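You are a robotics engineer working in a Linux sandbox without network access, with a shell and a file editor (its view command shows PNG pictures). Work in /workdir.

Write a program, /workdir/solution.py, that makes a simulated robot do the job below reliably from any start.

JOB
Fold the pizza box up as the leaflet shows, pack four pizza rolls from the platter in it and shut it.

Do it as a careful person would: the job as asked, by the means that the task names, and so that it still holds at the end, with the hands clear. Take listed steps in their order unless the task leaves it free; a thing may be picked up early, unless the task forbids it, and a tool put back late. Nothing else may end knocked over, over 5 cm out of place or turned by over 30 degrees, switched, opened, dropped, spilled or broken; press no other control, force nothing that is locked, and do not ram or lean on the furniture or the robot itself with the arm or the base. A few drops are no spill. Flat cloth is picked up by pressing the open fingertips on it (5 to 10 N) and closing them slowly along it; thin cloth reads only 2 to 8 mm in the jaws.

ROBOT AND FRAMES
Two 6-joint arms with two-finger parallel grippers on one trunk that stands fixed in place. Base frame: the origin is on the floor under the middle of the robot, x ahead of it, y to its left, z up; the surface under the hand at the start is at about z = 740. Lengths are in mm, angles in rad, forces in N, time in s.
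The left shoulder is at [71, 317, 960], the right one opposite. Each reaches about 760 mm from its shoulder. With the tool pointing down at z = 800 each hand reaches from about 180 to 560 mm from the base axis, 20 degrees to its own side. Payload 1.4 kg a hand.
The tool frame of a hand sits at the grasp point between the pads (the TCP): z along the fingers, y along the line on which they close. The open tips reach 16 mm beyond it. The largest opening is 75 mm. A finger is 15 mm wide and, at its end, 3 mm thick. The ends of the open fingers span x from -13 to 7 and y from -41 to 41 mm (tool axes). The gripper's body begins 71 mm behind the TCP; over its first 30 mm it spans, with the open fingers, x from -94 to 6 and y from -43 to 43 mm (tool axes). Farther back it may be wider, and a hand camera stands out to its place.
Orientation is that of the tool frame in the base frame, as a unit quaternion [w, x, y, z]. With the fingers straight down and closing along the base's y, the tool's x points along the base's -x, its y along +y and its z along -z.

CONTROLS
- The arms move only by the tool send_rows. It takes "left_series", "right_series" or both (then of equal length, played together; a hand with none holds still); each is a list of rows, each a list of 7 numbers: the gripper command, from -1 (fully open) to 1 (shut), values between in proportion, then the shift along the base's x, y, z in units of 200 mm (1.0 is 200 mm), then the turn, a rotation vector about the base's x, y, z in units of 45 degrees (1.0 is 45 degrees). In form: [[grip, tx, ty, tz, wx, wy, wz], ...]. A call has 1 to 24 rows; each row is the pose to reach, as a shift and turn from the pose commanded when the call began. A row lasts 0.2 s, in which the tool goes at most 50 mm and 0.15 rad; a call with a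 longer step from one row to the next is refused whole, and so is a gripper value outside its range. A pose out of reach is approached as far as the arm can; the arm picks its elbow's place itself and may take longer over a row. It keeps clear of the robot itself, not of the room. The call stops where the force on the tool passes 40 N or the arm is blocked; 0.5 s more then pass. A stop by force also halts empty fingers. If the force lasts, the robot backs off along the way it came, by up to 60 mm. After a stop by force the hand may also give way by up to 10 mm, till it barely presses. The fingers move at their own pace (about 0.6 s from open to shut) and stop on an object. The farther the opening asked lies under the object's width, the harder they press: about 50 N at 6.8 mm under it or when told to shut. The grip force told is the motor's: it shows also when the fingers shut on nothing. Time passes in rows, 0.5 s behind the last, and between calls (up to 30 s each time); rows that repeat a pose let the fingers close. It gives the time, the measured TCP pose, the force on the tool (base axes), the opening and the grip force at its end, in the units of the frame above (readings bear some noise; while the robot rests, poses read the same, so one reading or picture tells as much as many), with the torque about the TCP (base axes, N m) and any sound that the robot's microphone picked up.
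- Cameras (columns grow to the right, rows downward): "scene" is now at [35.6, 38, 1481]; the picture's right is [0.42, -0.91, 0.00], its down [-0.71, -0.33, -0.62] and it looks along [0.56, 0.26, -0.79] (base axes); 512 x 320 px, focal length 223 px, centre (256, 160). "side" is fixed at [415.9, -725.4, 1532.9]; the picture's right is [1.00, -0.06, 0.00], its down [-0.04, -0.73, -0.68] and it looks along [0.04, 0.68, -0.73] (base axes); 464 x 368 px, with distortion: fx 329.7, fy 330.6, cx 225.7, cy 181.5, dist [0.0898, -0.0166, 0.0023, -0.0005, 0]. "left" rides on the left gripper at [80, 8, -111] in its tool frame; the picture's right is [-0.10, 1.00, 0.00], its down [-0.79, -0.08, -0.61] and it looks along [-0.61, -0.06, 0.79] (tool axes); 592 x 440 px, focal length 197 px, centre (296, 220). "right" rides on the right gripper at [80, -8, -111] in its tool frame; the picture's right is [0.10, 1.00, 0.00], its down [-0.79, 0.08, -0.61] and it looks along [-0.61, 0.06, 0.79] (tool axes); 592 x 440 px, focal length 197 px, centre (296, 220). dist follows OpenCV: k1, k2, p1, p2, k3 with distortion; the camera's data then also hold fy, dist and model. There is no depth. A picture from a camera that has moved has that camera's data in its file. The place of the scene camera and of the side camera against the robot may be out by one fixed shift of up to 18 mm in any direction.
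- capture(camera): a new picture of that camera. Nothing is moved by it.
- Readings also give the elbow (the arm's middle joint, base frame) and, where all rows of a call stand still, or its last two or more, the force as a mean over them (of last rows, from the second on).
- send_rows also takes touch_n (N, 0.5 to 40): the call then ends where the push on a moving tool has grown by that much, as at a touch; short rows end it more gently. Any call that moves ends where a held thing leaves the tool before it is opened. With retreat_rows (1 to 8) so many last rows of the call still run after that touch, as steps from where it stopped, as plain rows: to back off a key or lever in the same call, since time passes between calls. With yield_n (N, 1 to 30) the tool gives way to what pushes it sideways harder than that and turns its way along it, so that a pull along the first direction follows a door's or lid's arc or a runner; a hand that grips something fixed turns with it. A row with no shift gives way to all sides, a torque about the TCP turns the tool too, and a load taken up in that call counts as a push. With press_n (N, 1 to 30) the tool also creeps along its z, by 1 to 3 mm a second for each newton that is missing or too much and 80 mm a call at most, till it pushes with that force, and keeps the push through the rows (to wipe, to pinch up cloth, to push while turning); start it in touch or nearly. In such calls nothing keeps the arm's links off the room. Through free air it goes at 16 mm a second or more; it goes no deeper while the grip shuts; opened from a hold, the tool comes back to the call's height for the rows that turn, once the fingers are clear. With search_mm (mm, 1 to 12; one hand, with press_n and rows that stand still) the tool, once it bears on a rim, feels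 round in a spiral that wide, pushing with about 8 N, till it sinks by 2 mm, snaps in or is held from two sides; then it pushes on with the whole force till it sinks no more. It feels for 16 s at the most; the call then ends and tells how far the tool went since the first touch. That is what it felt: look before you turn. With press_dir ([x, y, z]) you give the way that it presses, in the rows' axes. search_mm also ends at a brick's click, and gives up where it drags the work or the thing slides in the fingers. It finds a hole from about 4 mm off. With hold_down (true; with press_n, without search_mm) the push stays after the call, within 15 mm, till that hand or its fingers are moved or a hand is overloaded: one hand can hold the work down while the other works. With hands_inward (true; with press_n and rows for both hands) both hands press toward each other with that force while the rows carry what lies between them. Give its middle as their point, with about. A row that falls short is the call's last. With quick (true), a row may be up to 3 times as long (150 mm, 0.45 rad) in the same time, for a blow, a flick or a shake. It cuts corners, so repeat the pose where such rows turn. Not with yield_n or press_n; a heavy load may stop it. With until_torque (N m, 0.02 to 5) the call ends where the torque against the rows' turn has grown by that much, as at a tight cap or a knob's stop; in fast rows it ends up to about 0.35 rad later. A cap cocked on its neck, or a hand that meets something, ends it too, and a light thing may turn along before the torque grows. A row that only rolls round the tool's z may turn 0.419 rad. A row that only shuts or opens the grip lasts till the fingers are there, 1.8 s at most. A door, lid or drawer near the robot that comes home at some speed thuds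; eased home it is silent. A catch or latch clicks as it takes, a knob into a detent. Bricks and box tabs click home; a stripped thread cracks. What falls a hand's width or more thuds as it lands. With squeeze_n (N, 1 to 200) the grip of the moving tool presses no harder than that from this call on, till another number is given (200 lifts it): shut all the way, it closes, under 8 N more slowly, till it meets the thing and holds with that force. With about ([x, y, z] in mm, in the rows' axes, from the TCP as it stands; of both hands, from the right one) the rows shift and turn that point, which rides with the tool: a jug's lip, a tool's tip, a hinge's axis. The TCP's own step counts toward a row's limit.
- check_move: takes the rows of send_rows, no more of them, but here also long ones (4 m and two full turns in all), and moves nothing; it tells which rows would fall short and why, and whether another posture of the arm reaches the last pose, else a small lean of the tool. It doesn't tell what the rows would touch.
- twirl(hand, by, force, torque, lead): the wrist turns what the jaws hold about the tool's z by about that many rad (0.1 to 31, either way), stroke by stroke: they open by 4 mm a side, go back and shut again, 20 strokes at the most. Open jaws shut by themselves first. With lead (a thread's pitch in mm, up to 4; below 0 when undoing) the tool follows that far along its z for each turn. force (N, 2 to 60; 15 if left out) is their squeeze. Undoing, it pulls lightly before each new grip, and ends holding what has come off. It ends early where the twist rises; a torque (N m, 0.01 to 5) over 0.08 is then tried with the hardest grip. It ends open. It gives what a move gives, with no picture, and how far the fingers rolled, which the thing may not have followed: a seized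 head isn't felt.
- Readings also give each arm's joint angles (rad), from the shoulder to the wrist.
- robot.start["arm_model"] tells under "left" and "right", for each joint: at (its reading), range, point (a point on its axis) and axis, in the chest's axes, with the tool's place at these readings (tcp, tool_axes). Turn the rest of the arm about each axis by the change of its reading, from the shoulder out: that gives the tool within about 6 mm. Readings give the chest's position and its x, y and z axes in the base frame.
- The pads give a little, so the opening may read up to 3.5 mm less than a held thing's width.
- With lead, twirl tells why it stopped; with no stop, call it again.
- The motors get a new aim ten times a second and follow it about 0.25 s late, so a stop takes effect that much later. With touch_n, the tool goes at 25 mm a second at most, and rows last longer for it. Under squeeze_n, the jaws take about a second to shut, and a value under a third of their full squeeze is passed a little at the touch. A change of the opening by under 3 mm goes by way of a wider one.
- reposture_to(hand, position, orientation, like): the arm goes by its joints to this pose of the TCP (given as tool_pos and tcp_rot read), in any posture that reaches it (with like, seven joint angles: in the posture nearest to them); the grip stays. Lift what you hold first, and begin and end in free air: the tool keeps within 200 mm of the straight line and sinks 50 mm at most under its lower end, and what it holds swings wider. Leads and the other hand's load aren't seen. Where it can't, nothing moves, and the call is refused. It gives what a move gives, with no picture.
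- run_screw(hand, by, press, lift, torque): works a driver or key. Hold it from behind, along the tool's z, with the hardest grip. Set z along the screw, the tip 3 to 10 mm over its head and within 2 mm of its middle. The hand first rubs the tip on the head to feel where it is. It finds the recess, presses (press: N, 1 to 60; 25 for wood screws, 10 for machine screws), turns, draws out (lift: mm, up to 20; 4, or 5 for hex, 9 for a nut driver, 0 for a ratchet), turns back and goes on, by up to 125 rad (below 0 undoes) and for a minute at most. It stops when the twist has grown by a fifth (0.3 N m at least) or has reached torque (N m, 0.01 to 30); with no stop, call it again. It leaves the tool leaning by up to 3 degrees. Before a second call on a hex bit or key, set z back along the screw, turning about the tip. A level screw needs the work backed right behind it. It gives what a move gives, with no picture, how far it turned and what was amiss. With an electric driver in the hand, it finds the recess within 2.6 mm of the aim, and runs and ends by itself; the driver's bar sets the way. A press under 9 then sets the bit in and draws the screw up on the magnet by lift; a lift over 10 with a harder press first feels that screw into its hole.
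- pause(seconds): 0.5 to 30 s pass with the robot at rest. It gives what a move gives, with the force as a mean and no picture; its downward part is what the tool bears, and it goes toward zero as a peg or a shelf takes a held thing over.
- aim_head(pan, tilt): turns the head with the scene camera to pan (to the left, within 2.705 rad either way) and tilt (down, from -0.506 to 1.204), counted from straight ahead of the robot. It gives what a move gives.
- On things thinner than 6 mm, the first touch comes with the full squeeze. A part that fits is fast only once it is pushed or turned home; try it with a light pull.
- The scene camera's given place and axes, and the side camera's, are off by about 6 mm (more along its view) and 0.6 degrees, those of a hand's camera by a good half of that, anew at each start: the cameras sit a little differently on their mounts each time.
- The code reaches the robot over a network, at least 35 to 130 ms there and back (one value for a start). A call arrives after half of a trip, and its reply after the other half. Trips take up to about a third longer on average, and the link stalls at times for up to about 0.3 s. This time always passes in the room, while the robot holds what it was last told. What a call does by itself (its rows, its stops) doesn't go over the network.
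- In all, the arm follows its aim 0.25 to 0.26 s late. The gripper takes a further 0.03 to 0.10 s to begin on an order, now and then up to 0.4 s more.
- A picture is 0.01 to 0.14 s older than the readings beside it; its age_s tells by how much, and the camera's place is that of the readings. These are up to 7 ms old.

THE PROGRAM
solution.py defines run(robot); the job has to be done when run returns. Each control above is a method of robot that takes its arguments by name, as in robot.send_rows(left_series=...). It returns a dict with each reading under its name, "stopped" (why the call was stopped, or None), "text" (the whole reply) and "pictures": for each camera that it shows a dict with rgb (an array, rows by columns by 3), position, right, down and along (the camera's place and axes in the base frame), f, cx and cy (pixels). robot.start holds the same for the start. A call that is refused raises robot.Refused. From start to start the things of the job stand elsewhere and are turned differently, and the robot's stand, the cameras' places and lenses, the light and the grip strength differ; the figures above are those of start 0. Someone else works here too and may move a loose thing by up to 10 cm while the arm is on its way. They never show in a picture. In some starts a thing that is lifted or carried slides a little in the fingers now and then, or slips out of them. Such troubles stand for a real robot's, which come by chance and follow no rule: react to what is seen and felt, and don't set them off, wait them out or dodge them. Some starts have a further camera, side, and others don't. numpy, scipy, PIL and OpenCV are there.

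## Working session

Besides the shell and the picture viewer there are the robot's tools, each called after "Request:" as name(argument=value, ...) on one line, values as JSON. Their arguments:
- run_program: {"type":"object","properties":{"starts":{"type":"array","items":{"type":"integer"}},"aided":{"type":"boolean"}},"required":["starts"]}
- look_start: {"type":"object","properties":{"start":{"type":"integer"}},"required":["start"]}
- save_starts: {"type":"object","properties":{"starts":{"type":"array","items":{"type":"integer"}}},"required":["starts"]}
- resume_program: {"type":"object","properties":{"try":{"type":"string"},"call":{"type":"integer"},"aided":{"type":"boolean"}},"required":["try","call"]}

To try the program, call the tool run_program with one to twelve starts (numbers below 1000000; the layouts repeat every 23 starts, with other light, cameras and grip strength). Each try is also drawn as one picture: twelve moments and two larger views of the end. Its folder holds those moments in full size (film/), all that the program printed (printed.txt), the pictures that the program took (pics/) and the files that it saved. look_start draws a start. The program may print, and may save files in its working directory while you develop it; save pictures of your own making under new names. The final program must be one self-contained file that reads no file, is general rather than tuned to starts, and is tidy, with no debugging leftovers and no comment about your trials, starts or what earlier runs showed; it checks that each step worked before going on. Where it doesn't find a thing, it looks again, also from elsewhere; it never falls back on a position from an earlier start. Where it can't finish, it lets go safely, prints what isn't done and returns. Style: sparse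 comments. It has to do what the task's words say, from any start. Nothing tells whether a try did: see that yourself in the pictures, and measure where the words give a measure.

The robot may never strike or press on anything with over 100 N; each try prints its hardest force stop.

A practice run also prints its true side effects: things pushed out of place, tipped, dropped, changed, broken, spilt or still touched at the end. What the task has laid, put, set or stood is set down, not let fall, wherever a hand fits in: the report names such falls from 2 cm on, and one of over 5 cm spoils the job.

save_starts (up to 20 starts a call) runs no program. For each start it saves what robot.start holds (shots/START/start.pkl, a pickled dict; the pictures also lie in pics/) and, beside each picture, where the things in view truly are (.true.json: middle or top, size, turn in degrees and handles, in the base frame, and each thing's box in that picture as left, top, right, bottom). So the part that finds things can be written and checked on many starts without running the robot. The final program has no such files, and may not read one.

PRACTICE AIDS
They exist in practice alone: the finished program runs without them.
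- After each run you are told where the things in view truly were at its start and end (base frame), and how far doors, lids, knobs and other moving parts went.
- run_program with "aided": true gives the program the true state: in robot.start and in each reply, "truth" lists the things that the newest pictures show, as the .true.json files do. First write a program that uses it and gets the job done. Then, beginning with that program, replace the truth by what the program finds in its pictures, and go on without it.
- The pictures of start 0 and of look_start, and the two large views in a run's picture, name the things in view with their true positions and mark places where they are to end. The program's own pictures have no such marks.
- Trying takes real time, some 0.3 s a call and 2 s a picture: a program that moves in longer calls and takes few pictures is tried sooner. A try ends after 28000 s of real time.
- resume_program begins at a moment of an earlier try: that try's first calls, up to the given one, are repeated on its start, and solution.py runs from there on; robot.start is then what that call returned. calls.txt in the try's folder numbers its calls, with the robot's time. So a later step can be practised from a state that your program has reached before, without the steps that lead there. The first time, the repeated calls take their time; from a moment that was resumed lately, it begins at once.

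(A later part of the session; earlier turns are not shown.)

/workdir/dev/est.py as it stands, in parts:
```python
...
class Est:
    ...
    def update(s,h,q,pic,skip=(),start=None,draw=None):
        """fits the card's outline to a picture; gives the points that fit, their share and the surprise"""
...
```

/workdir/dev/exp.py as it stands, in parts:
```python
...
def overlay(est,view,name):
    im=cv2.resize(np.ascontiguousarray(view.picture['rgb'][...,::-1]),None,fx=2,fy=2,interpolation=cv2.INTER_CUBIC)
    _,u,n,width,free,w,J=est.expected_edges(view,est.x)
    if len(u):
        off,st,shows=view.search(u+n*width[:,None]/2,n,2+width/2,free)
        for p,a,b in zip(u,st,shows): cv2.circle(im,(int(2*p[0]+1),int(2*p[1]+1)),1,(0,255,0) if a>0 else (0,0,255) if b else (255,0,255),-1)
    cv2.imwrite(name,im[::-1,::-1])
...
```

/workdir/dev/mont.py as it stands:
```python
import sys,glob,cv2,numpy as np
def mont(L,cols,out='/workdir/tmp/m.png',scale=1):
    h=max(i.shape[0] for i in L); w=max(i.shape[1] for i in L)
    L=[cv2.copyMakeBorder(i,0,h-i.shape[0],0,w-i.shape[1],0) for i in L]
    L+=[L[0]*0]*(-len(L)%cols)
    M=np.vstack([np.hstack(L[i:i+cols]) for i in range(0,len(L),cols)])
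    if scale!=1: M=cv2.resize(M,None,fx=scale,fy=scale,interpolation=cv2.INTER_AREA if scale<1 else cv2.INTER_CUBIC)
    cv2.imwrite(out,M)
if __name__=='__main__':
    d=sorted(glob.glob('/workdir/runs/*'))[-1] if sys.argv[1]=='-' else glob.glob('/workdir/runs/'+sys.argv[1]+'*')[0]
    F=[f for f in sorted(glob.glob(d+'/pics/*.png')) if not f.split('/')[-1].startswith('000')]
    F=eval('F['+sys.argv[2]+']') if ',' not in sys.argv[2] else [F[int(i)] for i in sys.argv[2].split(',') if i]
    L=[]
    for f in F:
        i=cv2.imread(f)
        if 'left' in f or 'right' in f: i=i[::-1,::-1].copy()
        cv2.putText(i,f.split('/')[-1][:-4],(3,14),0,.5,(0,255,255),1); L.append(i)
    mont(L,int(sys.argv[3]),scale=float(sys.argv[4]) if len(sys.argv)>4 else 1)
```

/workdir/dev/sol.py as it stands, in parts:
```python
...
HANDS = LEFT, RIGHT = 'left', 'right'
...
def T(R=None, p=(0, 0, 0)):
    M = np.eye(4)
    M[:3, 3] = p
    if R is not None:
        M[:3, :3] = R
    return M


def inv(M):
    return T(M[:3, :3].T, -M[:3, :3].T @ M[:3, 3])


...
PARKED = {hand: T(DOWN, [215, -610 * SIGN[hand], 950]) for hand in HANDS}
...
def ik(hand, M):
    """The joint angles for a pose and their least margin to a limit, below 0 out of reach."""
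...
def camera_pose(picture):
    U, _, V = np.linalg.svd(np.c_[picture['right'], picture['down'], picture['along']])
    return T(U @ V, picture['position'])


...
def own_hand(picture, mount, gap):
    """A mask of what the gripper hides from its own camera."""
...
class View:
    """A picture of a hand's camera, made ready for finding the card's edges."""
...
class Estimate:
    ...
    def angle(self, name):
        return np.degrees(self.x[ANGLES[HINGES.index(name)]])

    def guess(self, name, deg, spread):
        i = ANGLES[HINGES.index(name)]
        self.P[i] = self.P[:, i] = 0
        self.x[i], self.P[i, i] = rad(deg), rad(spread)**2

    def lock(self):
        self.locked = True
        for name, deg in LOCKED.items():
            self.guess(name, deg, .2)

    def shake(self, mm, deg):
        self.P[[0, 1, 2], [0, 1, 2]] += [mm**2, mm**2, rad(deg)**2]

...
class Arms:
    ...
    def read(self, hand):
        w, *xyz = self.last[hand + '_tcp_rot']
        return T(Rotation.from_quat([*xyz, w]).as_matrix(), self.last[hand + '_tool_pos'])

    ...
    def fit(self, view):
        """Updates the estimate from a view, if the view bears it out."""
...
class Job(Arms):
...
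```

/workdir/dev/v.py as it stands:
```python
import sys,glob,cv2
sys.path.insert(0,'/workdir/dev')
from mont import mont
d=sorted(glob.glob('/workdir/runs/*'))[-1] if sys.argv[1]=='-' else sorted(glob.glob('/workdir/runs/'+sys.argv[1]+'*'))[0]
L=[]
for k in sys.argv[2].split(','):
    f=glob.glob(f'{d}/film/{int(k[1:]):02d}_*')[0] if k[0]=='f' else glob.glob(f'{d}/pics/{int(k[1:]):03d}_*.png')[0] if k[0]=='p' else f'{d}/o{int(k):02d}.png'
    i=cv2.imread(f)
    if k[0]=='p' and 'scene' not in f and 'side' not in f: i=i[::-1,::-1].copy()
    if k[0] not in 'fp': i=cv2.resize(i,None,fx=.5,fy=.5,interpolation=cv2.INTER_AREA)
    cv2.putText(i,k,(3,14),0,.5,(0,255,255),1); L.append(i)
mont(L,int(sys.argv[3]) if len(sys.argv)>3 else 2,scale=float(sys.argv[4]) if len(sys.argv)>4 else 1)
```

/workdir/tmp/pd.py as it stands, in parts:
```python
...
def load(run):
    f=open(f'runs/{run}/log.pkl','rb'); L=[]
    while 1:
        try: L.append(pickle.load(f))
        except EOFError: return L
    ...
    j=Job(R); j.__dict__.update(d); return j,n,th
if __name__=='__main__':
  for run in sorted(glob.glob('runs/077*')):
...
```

View /workdir/runs/086_start132/film.png

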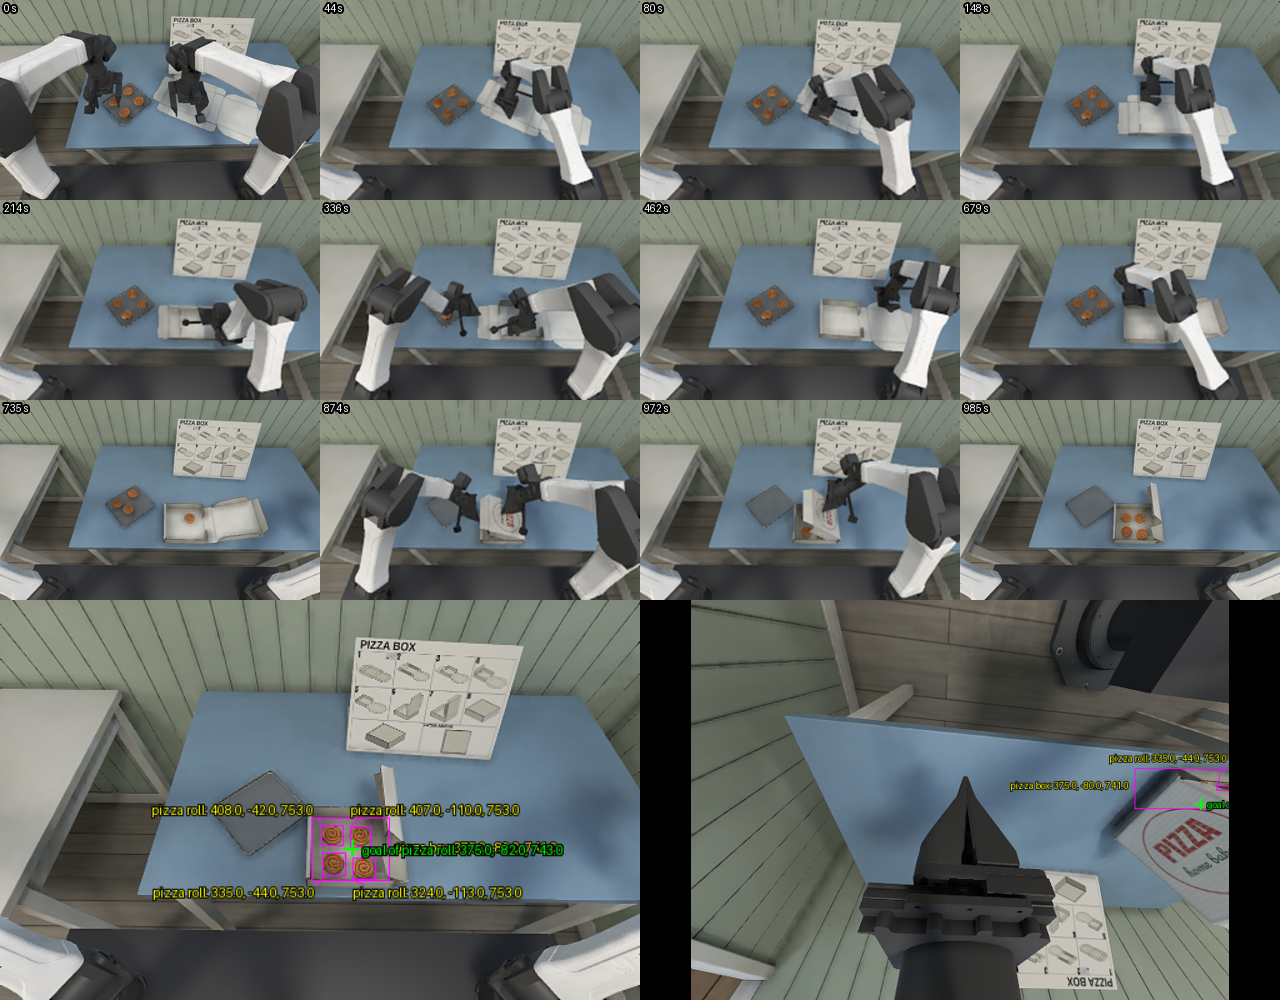

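View /workdir/runs/086_start134/film.png

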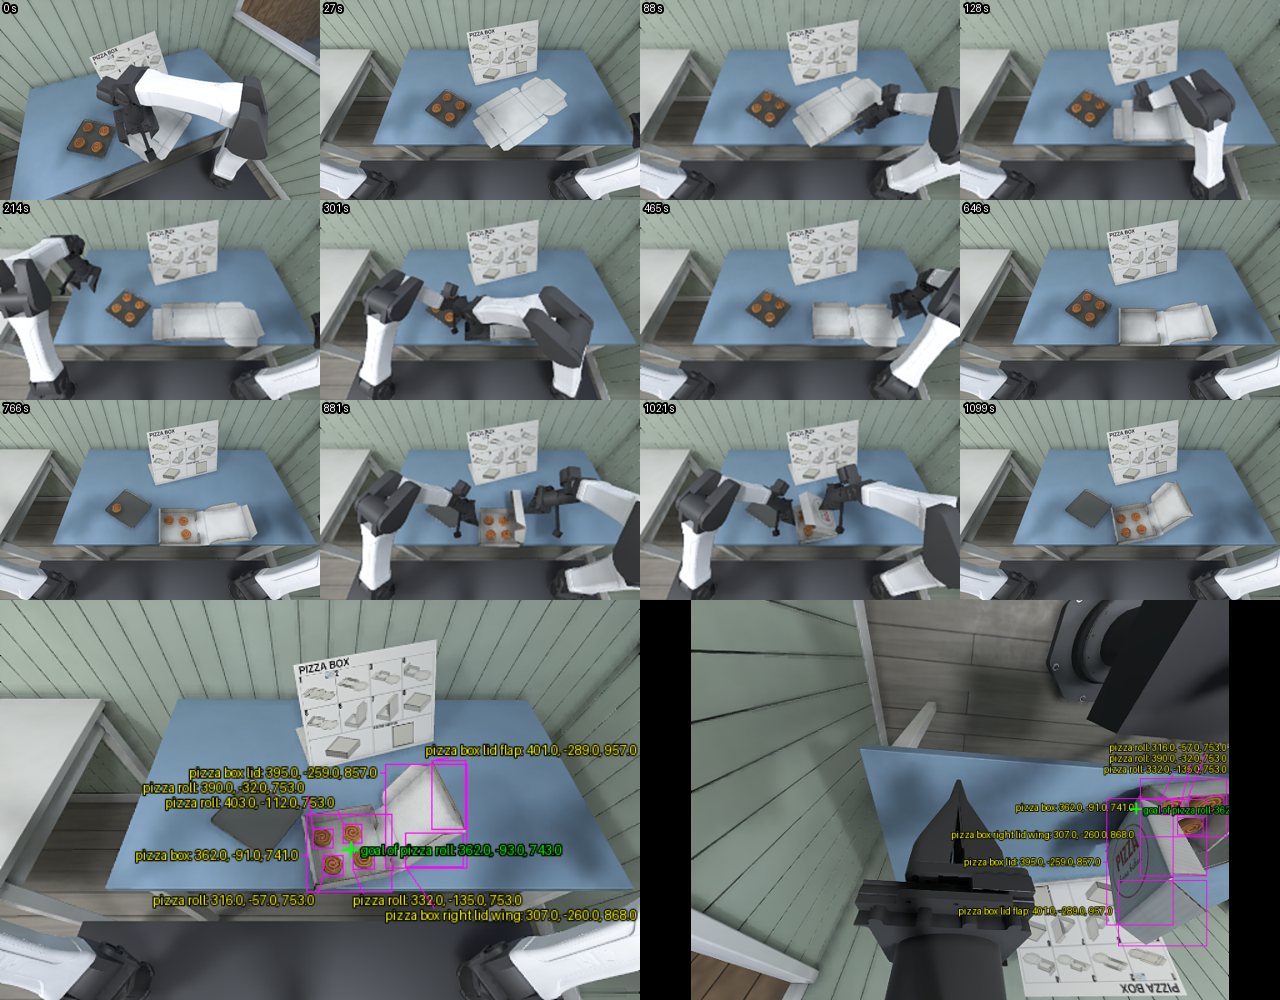

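```bash
cd /workdir && python3 dev/v.py 086_start132 p457,p467,p480,p496,p572,p587,p596,p600,p650,p652,p661,p666 4 .68 && cp tmp/m.png tmp/m1.png && python3 dev/v.py 086_start134 p423,p434,p448,p462,p546,p559,p582,p584,p593,p598,p620,p636 4 .68 && cp tmp/m.png tmp/m2.png
```

```text
(no output)
```

View /workdir/tmp/m1.png

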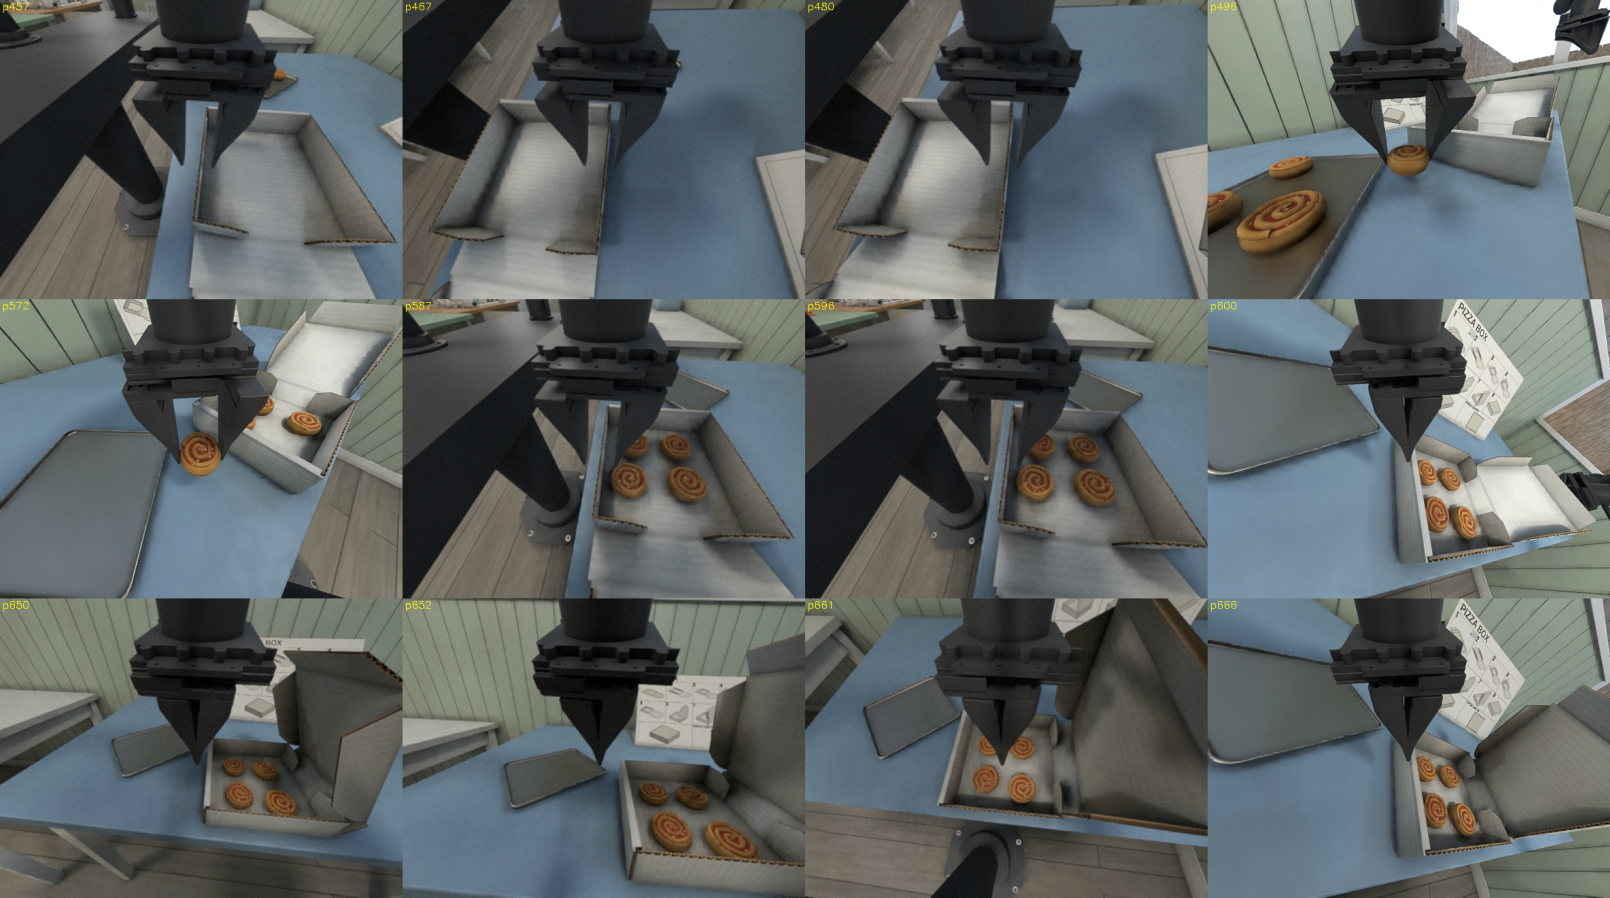

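View /workdir/tmp/m2.png

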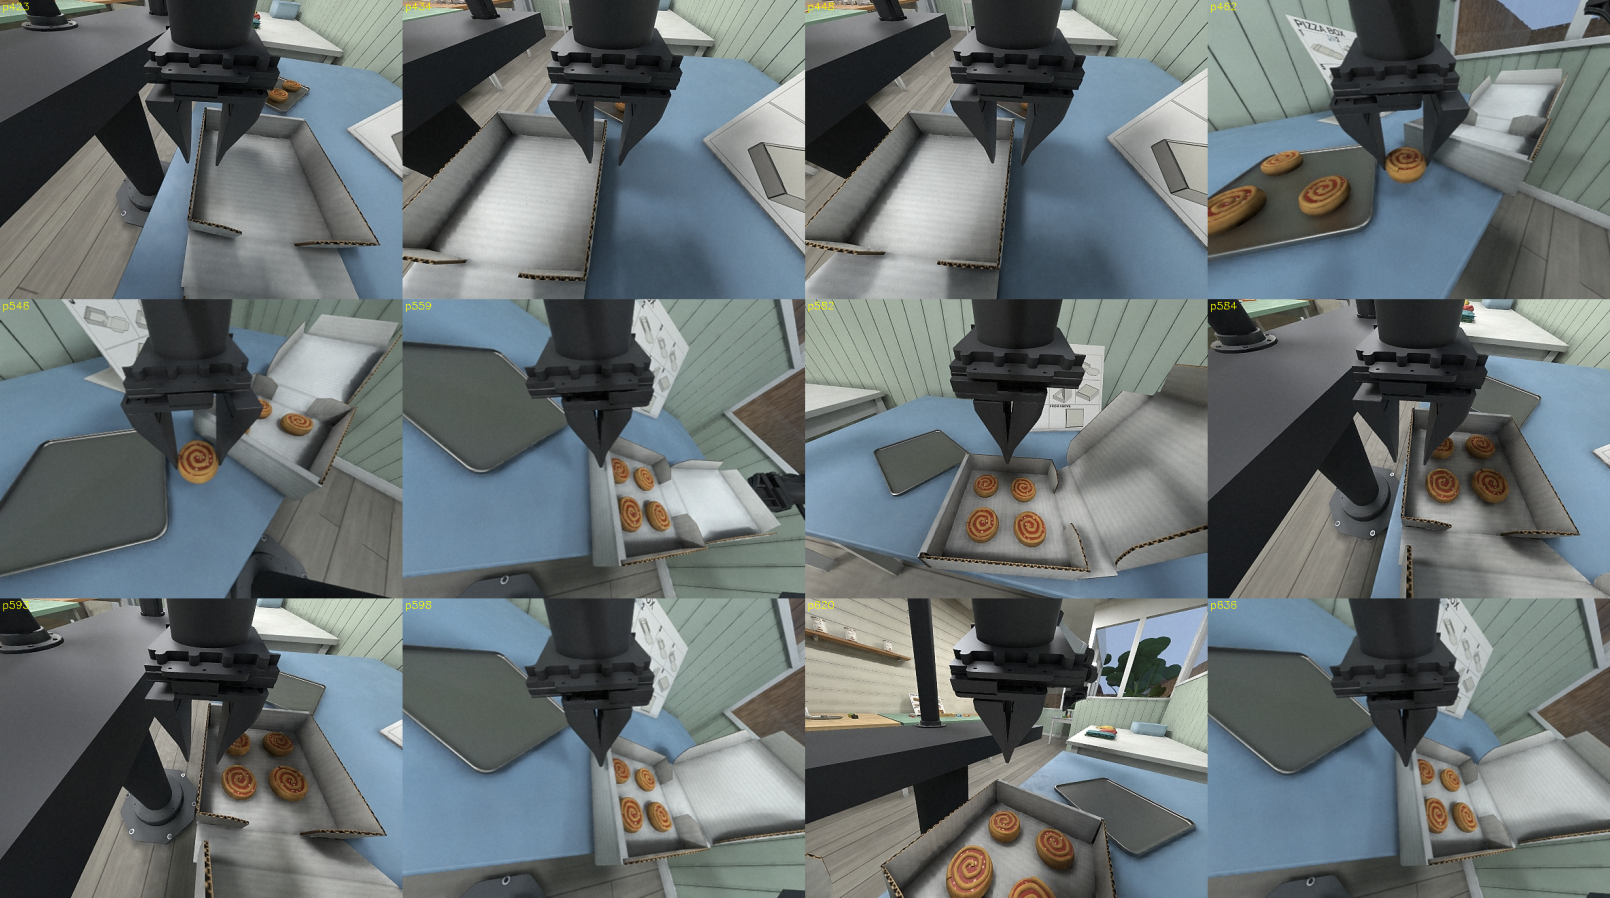

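```bash
cd /workdir && cat tmp/e114.py; cat dev/exp.py | head -120; cat dev/cfg; sed -n 505,545p runs/086_start134/calls.txt | tr '\n' ';'
```

```text
import sys,json,glob,cv2,numpy as np
sys.path.insert(0,'/workdir/dev')
from sol import *
from exp import overlay
def pic(p):
    d={k:np.array(v) if isinstance(v,list) else v for k,v in json.load(open(p[:-3]+'json')).items()}
    d['rgb']=cv2.imread(p)[...,::-1].copy(); return d
D='/workdir/runs/082_start114/pics/'
p0=pic(D+'000_right.png')
M0=T(np.array([[-1,0,0],[0,1,0],[0,0,-1.]]),[0,0,0])
mount=T(np.array([[.1,1,0],[-.79,.08,-.61],[-.61,.06,.79]]).T,[80,-8,-111]); u,_,v=np.linalg.svd(mount[:3,:3]); mount[:3,:3]=u@v
est=Estimate(); est.edge=280; est.x[:3]=376,-108,np.pi/2; est.lock(); est.eye[RIGHT]=mount
for n,a in dict(nBE=85,fBE=85,nW=93,fW=85,FL=54).items(): est.guess(n,a,3)
for k in sys.argv[1:]:
    p=pic(D+f'{k}_right.png'); q=ik(RIGHT,camera_pose(p)@inv(mount))[0]
    view=View(RIGHT,q,p,own_hand(p,mount,28)); est.moved(RIGHT,q); est.guess('nBE',85,4)
    for _ in range(2): new,m=est.updated(view,['nBE']); 
    est=new
    sc=[round(est.score(view,nBE=a)) for a in range(66,100,3)]
    new,m=est.updated(view)
    print(k,new.count,round(new.share,2),{n:round(new.angle(n)) for n in('nBE','fBE','nS','fS','BW')},sc)
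    overlay(new,view,f'/workdir/tmp/o{k}.png')
import sys, pickle, glob, copy, json, time, traceback, numpy as np, cv2
import sol
from sol import *
np.set_printoptions(precision=1,suppress=True,linewidth=220,legacy='1.25')
SH={'right side':'nS','left side':'fS','right front ear':'nFE','left front ear':'fFE','right back ear':'nBE','left back ear':'fBE','front wall':'FW','wall top':'WT','inner wall':'IW','back wall':'BW','lid':'LID','right lid wing':'nW','left lid wing':'fW','lid flap':'FL'}
LOW={'play','move','to','stay','f','<lambda>','attempt','work','run','<listcomp>','capture','view','wrap','fit'}
def callers():
    f=sys._getframe(2); out=[]
    while f:
        if f.f_code.co_filename.endswith('sol.py') and f.f_code.co_name not in LOW: out.append(f.f_code.co_name+(f':{f.f_lineno}' if not out else ''))
        f=f.f_back
    return '<'.join(out[:3])
class Log:
    def __init__(s,robot):
        s.r=robot; s.start=robot.start; s.Refused=robot.Refused; s.f=open('log.pkl','wb'); s.n=0; s.job=None; s.tr=open('trace.txt','w',buffering=1)
        s.th={}; s.fresh={}; s.note(robot.start); s.t0=time.process_time(); s.put('start',{},robot.start)
    def note(s,r):
        if r.get('truth'): s.fresh={t['name'].replace('pizza box ',''):t for t in r['truth']}; s.th.update(s.fresh)
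    def put(s,name,kw,r):
        pickle.dump((name,kw,{k:v for k,v in r.items() if k!='pictures' or name in('capture','start')}),s.f); s.f.flush()
    def truth(s,all=False):
        D=s.th if all else s.fresh; t=s.th.get('pizza box')
        if not t: return ''
        return f"box{np.int_(t['centre'])},{t['yaw']%360-180:.0f},{t['tilt']} "+' '.join(f"{SH[n]}={t['now']:.0f}" for n,t in sorted(D.items()) if n in SH and abs(t['now'])>1.5)
    def __getattr__(s,name):
        def f(**kw):
            cpu=time.process_time()-s.t0
            try: r=getattr(s.r,name)(**kw)
            except s.Refused as e:
                print('   REFUSED',name,callers(),e); s.n+=1; raise
            s.put(name,kw,r); s.n+=1; s.note(r); j=s.job
            if name=='send_rows':
                h='left' if 'left_series' in kw else 'right'; old=j.last; j.last=r; M=j.at(h); j.last=old
                extra=[l[:170] for l in r['text'].split('\n') if not l.startswith(('t:','left_','right_','chest','head','left joints','right joints','stops so'))]
                F=(np.array(r[h+'_force'])@j.box[:3,:3]).round()
                line=f"{s.n} t{r['t']} {callers()} {h[0]}{len(kw[h+'_series'])} {apply(M,[0,0,16])} g{r[h+'_finger_gap']}/{r[h+'_finger_force']:.0f} F{F} {s.truth()}"
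                print(line,*extra,f'cpu{cpu:.0f}' if cpu>2 else '',file=s.tr)
                if extra: print('   >',s.n,r['t'],callers(),h[0],extra)
            else: print(s.n,name,kw,callers(),f'cpu{cpu:.0f}' if cpu>2 else '',file=s.tr)
            s.t0=time.process_time()
            return r
        return f
def overlay(est,view,name):
    im=cv2.resize(np.ascontiguousarray(view.picture['rgb'][...,::-1]),None,fx=2,fy=2,interpolation=cv2.INTER_CUBIC)
    _,u,n,width,free,w,J=est.expected_edges(view,est.x)
    if len(u):
        off,st,shows=view.search(u+n*width[:,None]/2,n,2+width/2,free)
        for p,a,b in zip(u,st,shows): cv2.circle(im,(int(2*p[0]+1),int(2*p[1]+1)),1,(0,255,0) if a>0 else (0,0,255) if b else (255,0,255),-1)
    cv2.imwrite(name,im[::-1,::-1])
def traced(name):
    def wrap(s,*a,**k):
        out=getattr(Job,name)(s,*a,**k)
        print(f" {s.robot.n} t{s.last['t']:.0f} {name}",*[x for x in a if isinstance(x,(str,int,float))],'' if out is None else out,'|',s.robot.truth())
        return out
    return wrap
class Dev(Job):
    k=0; loud=0
    def fit(s,view):
        s.k+=1; A=s.est.tool(view.hand,view.q); x0=s.est.x[:3].copy(); un=dict(s.unsure); t0=time.process_time(); tried=[]
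        if CFG.get('dump',1): pickle.dump((s.est,un,view.hand,view.q,view.picture,view.hidden,s.robot.fresh),open(f'v{s.k:02d}.pkl','wb'))
        upd=Estimate.updated
        def spy(e,*a,**k):
            r=upd(e,*a,**k); tried.append(r); return r
        Estimate.updated=spy
        try: ok=Job.fit(s,view)
        finally: Estimate.updated=upd
        e=s.est if ok else max(tried,key=lambda t:t[1])[0]; overlay(e,view,f'o{s.k:02d}.png')
        err={SH[n]:(e.angle(SH[n]),t['now']) for n,t in s.robot.fresh.items() if n in SH}
        bad=' '.join(f'{n}:{a:.0f}/{b:.0f}' for n,(a,b) in err.items() if abs(a-b)>4 or n in un)
        line=f"  look {s.k} {view.hand[0]} {callers()} {[round(t[1]) for t in tried]} n{e.count:.0f} s{e.share:.2f} hand{(e.tool(view.hand,view.q)-A)[:3,3]} box{(e.x[:3]-x0)*[1,1,57.3]} {bad} {'' if ok else 'LOST'}"
        print(line,file=s.robot.tr)
        if CFG.get('loud') or not ok or len(tried)>4 or max([abs(a-b) for a,b in err.values()]+[0])>9: print(line)
        return ok
    def mark(s,name):
        d={k:v for k,v in s.__dict__.items() if k!='robot'}; d['last']={k:v for k,v in s.last.items() if k!='pictures'}
        pickle.dump((d,s.robot.n,s.robot.th),open(f'ck_{name}.pkl','wb')); print('MARK',name,s.robot.n,f"t{s.last['t']:.0f}",s.robot.truth(True))
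    def steps(s):
        S=Job.steps(s); names=[f.__name__ for _,f in S]
        return S[names.index(CFG.get('from','find')):names.index(CFG.get('to','shut'))+1]
    def attempt(s,name,step):
        s.mark(step.__name__); ok=Job.attempt(s,name,step)
        if ok and step.__name__==CFG.get('to','shut'): s.mark('end')
        return ok
    def release(s):
        if sys.exc_info()[0]: print('   at',s.robot.n,'<'.join(f'{f.name}:{f.lineno}' for f in traceback.extract_tb(sys.exc_info()[2])[::-1] if f.filename.endswith('sol.py')))
        s.troubles=getattr(s,'troubles',0)+bool(sys.exc_info()[0])
        if s.troubles>CFG.get('troubles',99): raise SystemExit
        Job.release(s)
for n in 'shift drag pinch crimp squeeze ear roll_front seat press_tabs carry swing_lid check_lid pick'.split():
    if hasattr(Job,n): setattr(Dev,n,traced(n))
CFG={}
def run(robot):
    CFG.update(json.load(open('/workdir/dev/cfg.json'))); log=Log(robot); real=sys.stdout; sys.stdout=open('out.txt','w',buffering=1)
    if 'ck' in CFG:
        d,log.n,th=min((pickle.load(open(p,'rb')) for c in CFG['ck'].split(',') for p in glob.glob(f"/workdir/runs/{c}*/ck_{CFG.get('name',CFG['from'])}.pkl")),
            key=lambda c:abs(c[0]['last']['t']-robot.start['t'])+sum(norm(np.subtract(c[0]['last'][h+'_tool_pos'],robot.start[h+'_tool_pos'])) for h in HANDS))
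        print('resumed',d['last']['t'],robot.start['t'])
        j=Dev.__new__(Dev); log.start=d['last']; Job.__init__(j,log); j.__dict__.update(d); j.robot=log; log.th={**th,**log.th}; j.troubles=0
    else: j=Dev(log)
    log.job=j
    try:
        if 'code' in CFG: exec(open('/workdir/dev/'+CFG['code']).read(),{**globals(),'s':j})
        else: j.work()
    except SystemExit: print('EXIT')
    except Exception: traceback.print_exc(file=sys.stdout)
    print('END',log.n,j.last['t'],log.truth(True))
#!/usr/bin/env python3
import sys,json
d={}
for a in sys.argv[1:]:
    k,v=a.split('='); d[k]=int(v) if v.isdigit() and k!='ck' else v
json.dump(d,open('/workdir/dev/cfg.json','w'))
import os; os.system('/workdir/dev/mk')
if 'ck' in d:
    import glob
    for r in glob.glob(f"/workdir/runs/{d['ck']}*"): print(r,[l[:130] for l in open(r+'/out.txt') if l.startswith('MARK '+d.get('name',d['from'])+' ')])
505 785.8 s send_rows;506 787.2 s send_rows;507 788.1 s send_rows;508 791.9 s send_rows;509 795.3 s send_rows;510 796.3 s aim_head;511 796.4 s capture;512 799.3 s send_rows;513 804.7 s send_rows;514 804.7 s capture;515 806.0 s send_rows;516 807.1 s send_rows;517 808.6 s send_rows;518 809.4 s send_rows;519 810.9 s send_rows;520 812.6 s send_rows;521 814.2 s send_rows;522 815.7 s send_rows;523 816.7 s send_rows;524 817.6 s send_rows;525 818.6 s send_rows;526 819.8 s send_rows;527 820.7 s send_rows;528 821.5 s send_rows;529 822.4 s send_rows;530 825.6 s send_rows;531 828.8 s send_rows;532 829.7 s send_rows;533 834.5 s send_rows;534 835.5 s aim_head;535 835.6 s capture;536 843.4 s send_rows;537 843.4 s capture;538 848.9 s send_rows;539 849.0 s capture;540 850.6 s send_rows;541 851.3 s send_rows;542 852.3 s send_rows;543 853.1 s send_rows;544 854.0 s send_rows;545 854.8 s send_rows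;
```

```bash
cd /workdir && python3 - <<'E'
import cv2,numpy as np,glob
def c(n,f,box,s):
    i=cv2.imread(glob.glob(f'runs/086_start{n}/{f}')[0])
    if 'left' in f or 'right' in f: i=i[::-1,::-1]
    x0,y0,x1,y1=box
    return cv2.resize(i[y0:y1,x0:x1],(530,400),interpolation=cv2.INTER_CUBIC)
L=[c(134,'film/09*',(290,130,490,280),1),c(134,'film/10*',(290,130,490,280),1),c(134,'film/11*',(290,130,490,280),1),
c(134,'pics/559_left.png',(280,190,592,425),1),c(134,'pics/582_right.png',(280,130,592,420),1),c(134,'pics/546_left.png',(300,10,592,260),1),
c(132,'film/09*',(280,130,480,280),1),c(132,'pics/650_right.png',(280,60,592,360),1),c(132,'pics/600_left.png',(280,190,592,425),1)]
cv2.imwrite('tmp/m.png',np.vstack([np.hstack(L[i:i+3]) for i in (0,3,6)]))
E
```

```text
(no output)
```

View /workdir/tmp/m.png

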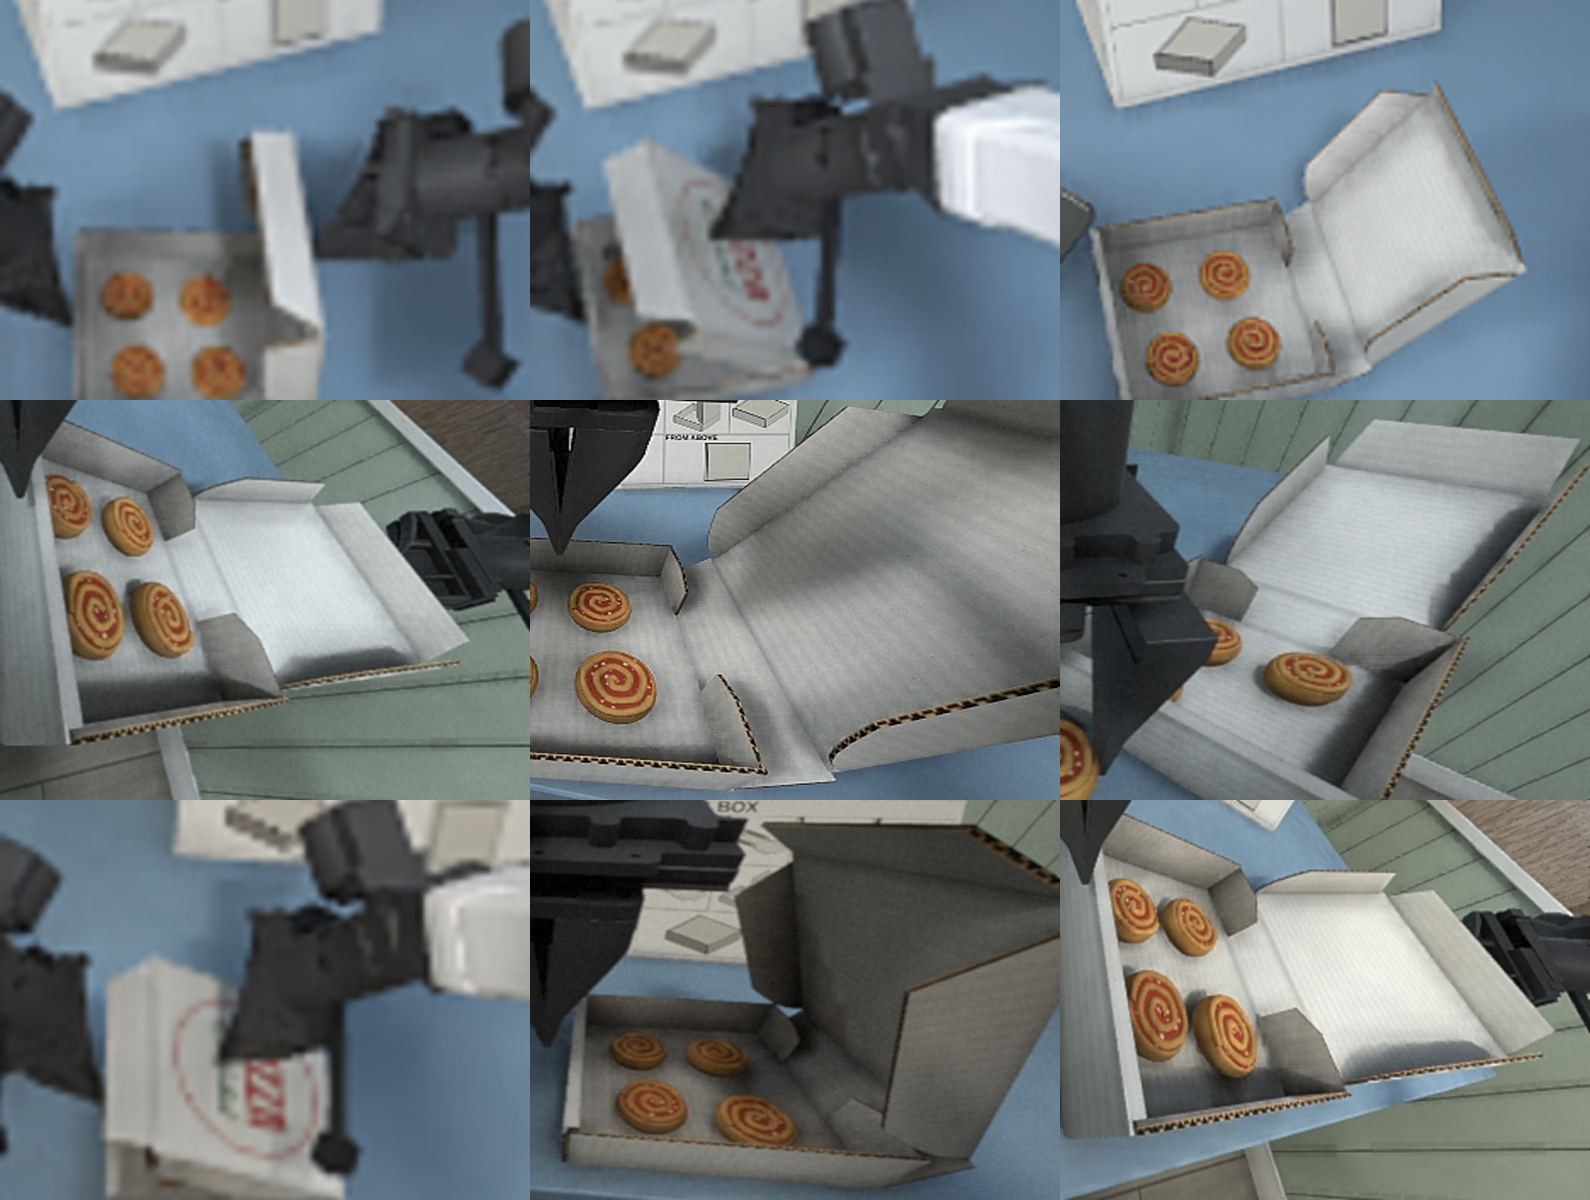

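```bash
cd /workdir && cat > tmp/refit.py <<'E'
import sys,json,glob,cv2,numpy as np
sys.path.insert(0,'/workdir/dev')
from sol import *
from exp import overlay
def pic(p):
    d={k:np.array(v) if isinstance(v,list) else v for k,v in json.load(open(p[:-3]+'json')).items()}
    d['rgb']=cv2.imread(p)[...,::-1].copy(); return d
def mnt(s):
    m=T(np.array([[.1*s,1,0],[-.79,.08*s,-.61],[-.61,.06*s,.79]]).T,[80,-8*s,-111]); u,_,v=np.linalg.svd(m[:3,:3]); m[:3,:3]=u@v; return m
MO={RIGHT:mnt(1),LEFT:mnt(-1)}
class R:
    Refused=Exception
    def __init__(s,D):
        s.start={}
        for h in HANDS: s.start.update({h+'_tcp_rot':[0,0,1,0],h+'_tool_pos':PARKED[h][:3,3],h+'_finger_gap':0})
def one(D,files,show=False):
    j=Job(R(D)); e=j.est; e.edge=280; e.x[:3]=372,-108,np.pi/2; e.lock(); e.eye=dict(MO); e.shake(10,2)
    for n,a in dict(nBE=87,fBE=87,nW=93,fW=85,FL=54,BW=35,LID=0).items(): e.guess(n,a,3)
    out=[]
    for f,gap in files:
        h=LEFT if 'left' in f else RIGHT
        p=pic(f); q=ik(h,camera_pose(p)@inv(MO[h]))[0]
        v=View(h,q,p,own_hand(p,MO[h],gap)); j.unsure={'BW':(9,70)}; j.est.guess('fW',j.est.angle('fW'),8); j.est.guess('LID',j.est.angle('LID'),10 if show else 1); j.est.shake(4,1)
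        if show: j.unsure['LID']=(0,45)
        ok=j.fit(v); e=j.est
        out.append(f"{f[-13:-4]} {int(ok)} n{e.count} s{e.share:.2f} "+' '.join(f'{n}={e.angle(n):.0f}' for n in('nBE','fBE','BW','LID','nW','fW','FL')))
        if show: overlay(e,v,f'/workdir/tmp/o{f[-13:-4].strip("/")}.png')
    return out
def job(D):
    fs=sorted(glob.glob(D+'/pics/*.png')); L=[f for f in fs if 'left' in f]
    k=[f for f in L if fs[fs.index(f)-1].endswith('left.png') and fs[fs.index(f)-2].endswith('left.png') and 'scene' in fs[fs.index(f)-3]]
    last=next(f for f in L if f>k[-1])
    return D[-3:],one(D,[(f,48) for f in k[-2:]]+[(last,0)])
if __name__=='__main__':
    from multiprocessing import Pool
    for n,o in Pool(8).map(job,sorted(glob.glob('/workdir/runs/08[56]_*'))): print(n,' | '.join(o[1:]))
    print(*one('',[(f'/workdir/runs/086_start134/pics/{k}.png',g) for k,g in(('559_left',0),('582_right',0),('598_left',0),('636_left',0))],True),sep='\n')
E
nproc; OMP_NUM_THREADS=1 timeout 200 python3 tmp/refit.py
```

```text
2
116 /750_left 1 n164 s0.87 nBE=87 fBE=87 BW=28 LID=-0 nW=97 fW=85 FL=54 | /764_left 1 n256 s0.89 nBE=87 fBE=87 BW=28 LID=-0 nW=97 fW=86 FL=54
117 /566_left 1 n141 s0.77 nBE=87 fBE=87 BW=26 LID=-0 nW=95 fW=84 FL=54 | /581_left 1 n254 s0.90 nBE=89 fBE=87 BW=27 LID=-0 nW=95 fW=83 FL=54
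118 /530_left 1 n230 s0.92 nBE=88 fBE=86 BW=25 LID=-0 nW=93 fW=89 FL=54 | /544_left 1 n249 s0.85 nBE=89 fBE=86 BW=27 LID=-0 nW=93 fW=88 FL=53
119 /579_left 1 n128 s0.80 nBE=88 fBE=87 BW=25 LID=-0 nW=92 fW=85 FL=54 | /607_left 1 n254 s0.87 nBE=87 fBE=88 BW=27 LID=-0 nW=93 fW=81 FL=54
120 /482_left 1 n135 s0.70 nBE=86 fBE=86 BW=24 LID=1 nW=94 fW=84 FL=54 | /496_left 1 n254 s0.83 nBE=87 fBE=88 BW=26 LID=0 nW=94 fW=84 FL=54
121 /523_left 1 n216 s0.88 nBE=87 fBE=87 BW=24 LID=0 nW=92 fW=86 FL=54 | /535_left 1 n255 s0.89 nBE=88 fBE=88 BW=25 LID=0 nW=93 fW=85 FL=54
122 /562_left 1 n211 s0.89 nBE=88 fBE=87 BW=28 LID=0 nW=96 fW=85 FL=54 | /576_left 1 n254 s0.89 nBE=89 fBE=88 BW=28 LID=0 nW=96 fW=85 FL=54
123 /592_left 1 n89 s0.70 nBE=88 fBE=87 BW=35 LID=-0 nW=93 fW=82 FL=54 | /607_left 1 n206 s0.80 nBE=87 fBE=88 BW=30 LID=-1 nW=92 fW=84 FL=54
124 /523_left 1 n188 s0.76 nBE=87 fBE=87 BW=24 LID=0 nW=93 fW=87 FL=54 | /550_left 1 n189 s0.59 nBE=87 fBE=87 BW=12 LID=0 nW=93 fW=85 FL=54
125 /570_left 1 n228 s0.92 nBE=87 fBE=87 BW=27 LID=0 nW=94 fW=88 FL=54 | /598_left 1 n261 s0.87 nBE=88 fBE=88 BW=28 LID=-0 nW=94 fW=85 FL=54
126 /732_left 1 n142 s0.75 nBE=86 fBE=87 BW=28 LID=-0 nW=96 fW=98 FL=55 | /746_left 1 n187 s0.69 nBE=86 fBE=88 BW=25 LID=-0 nW=96 fW=91 FL=54
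127 /498_left 1 n133 s0.73 nBE=85 fBE=87 BW=25 LID=-0 nW=96 fW=91 FL=54 | /512_left 1 n239 s0.80 nBE=86 fBE=86 BW=25 LID=-1 nW=96 fW=89 FL=54
128 /520_left 1 n172 s0.77 nBE=87 fBE=87 BW=26 LID=0 nW=97 fW=88 FL=54 | /534_left 1 n243 s0.79 nBE=88 fBE=87 BW=26 LID=0 nW=97 fW=87 FL=54
129 /534_left 1 n150 s0.84 nBE=88 fBE=87 BW=28 LID=-0 nW=96 fW=85 FL=54 | /548_left 1 n279 s0.91 nBE=89 fBE=87 BW=27 LID=-0 nW=95 fW=83 FL=54
130 /545_left 1 n143 s0.84 nBE=87 fBE=87 BW=26 LID=-0 nW=93 fW=89 FL=54 | /560_left 1 n235 s0.83 nBE=85 fBE=86 BW=27 LID=-0 nW=93 fW=87 FL=54
131 /566_left 1 n116 s0.78 nBE=88 fBE=87 BW=33 LID=0 nW=95 fW=83 FL=54 | /582_left 1 n166 s0.66 nBE=88 fBE=88 BW=34 LID=0 nW=95 fW=84 FL=53
132 /572_left 1 n195 s0.85 nBE=86 fBE=87 BW=27 LID=-0 nW=95 fW=84 FL=54 | /600_left 1 n240 s0.88 nBE=86 fBE=88 BW=28 LID=-0 nW=96 fW=85 FL=55
133 /511_left 1 n126 s0.60 nBE=87 fBE=88 BW=37 LID=0 nW=92 fW=98 FL=54 | /524_left 1 n264 s0.86 nBE=88 fBE=88 BW=27 LID=0 nW=92 fW=88 FL=54
134 /546_left 1 n197 s0.83 nBE=85 fBE=87 BW=24 LID=0 nW=95 fW=88 FL=54 | /559_left 1 n258 s0.86 nBE=85 fBE=87 BW=23 LID=-0 nW=95 fW=86 FL=55
135 /556_left 1 n180 s0.82 nBE=88 fBE=87 BW=22 LID=-0 nW=91 fW=84 FL=54 | /582_left 1 n236 s0.86 nBE=87 fBE=87 BW=22 LID=0 nW=91 fW=84 FL=54
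136 /544_left 1 n187 s0.79 nBE=87 fBE=86 BW=15 LID=0 nW=93 fW=85 FL=54 | /558_left 1 n251 s0.79 nBE=87 fBE=86 BW=24 LID=0 nW=93 fW=85 FL=54
137 /557_left 0 n155 s0.63 nBE=87 fBE=87 BW=29 LID=-0 nW=97 fW=85 FL=54 | /570_left 1 n150 s0.59 nBE=87 fBE=88 BW=39 LID=-1 nW=96 fW=77 FL=54
138 /544_left 1 n140 s0.83 nBE=88 fBE=88 BW=27 LID=-0 nW=91 fW=86 FL=54 | /559_left 1 n261 s0.86 nBE=88 fBE=89 BW=27 LID=-0 nW=91 fW=86 FL=54
139 /514_left 1 n182 s0.83 nBE=87 fBE=87 BW=26 LID=-0 nW=96 fW=89 FL=54 | /529_left 1 n255 s0.84 nBE=88 fBE=88 BW=26 LID=-0 nW=96 fW=85 FL=54
/559_left 1 n242 s0.78 nBE=85 fBE=86 BW=18 LID=3 nW=94 fW=85 FL=54
582_right 0 n242 s0.78 nBE=85 fBE=86 BW=18 LID=3 nW=94 fW=85 FL=54
/598_left 1 n207 s0.79 nBE=86 fBE=87 BW=59 LID=2 nW=93 fW=80 FL=55
/636_left 1 n202 s0.77 nBE=86 fBE=87 BW=58 LID=3 nW=93 fW=79 FL=56
```

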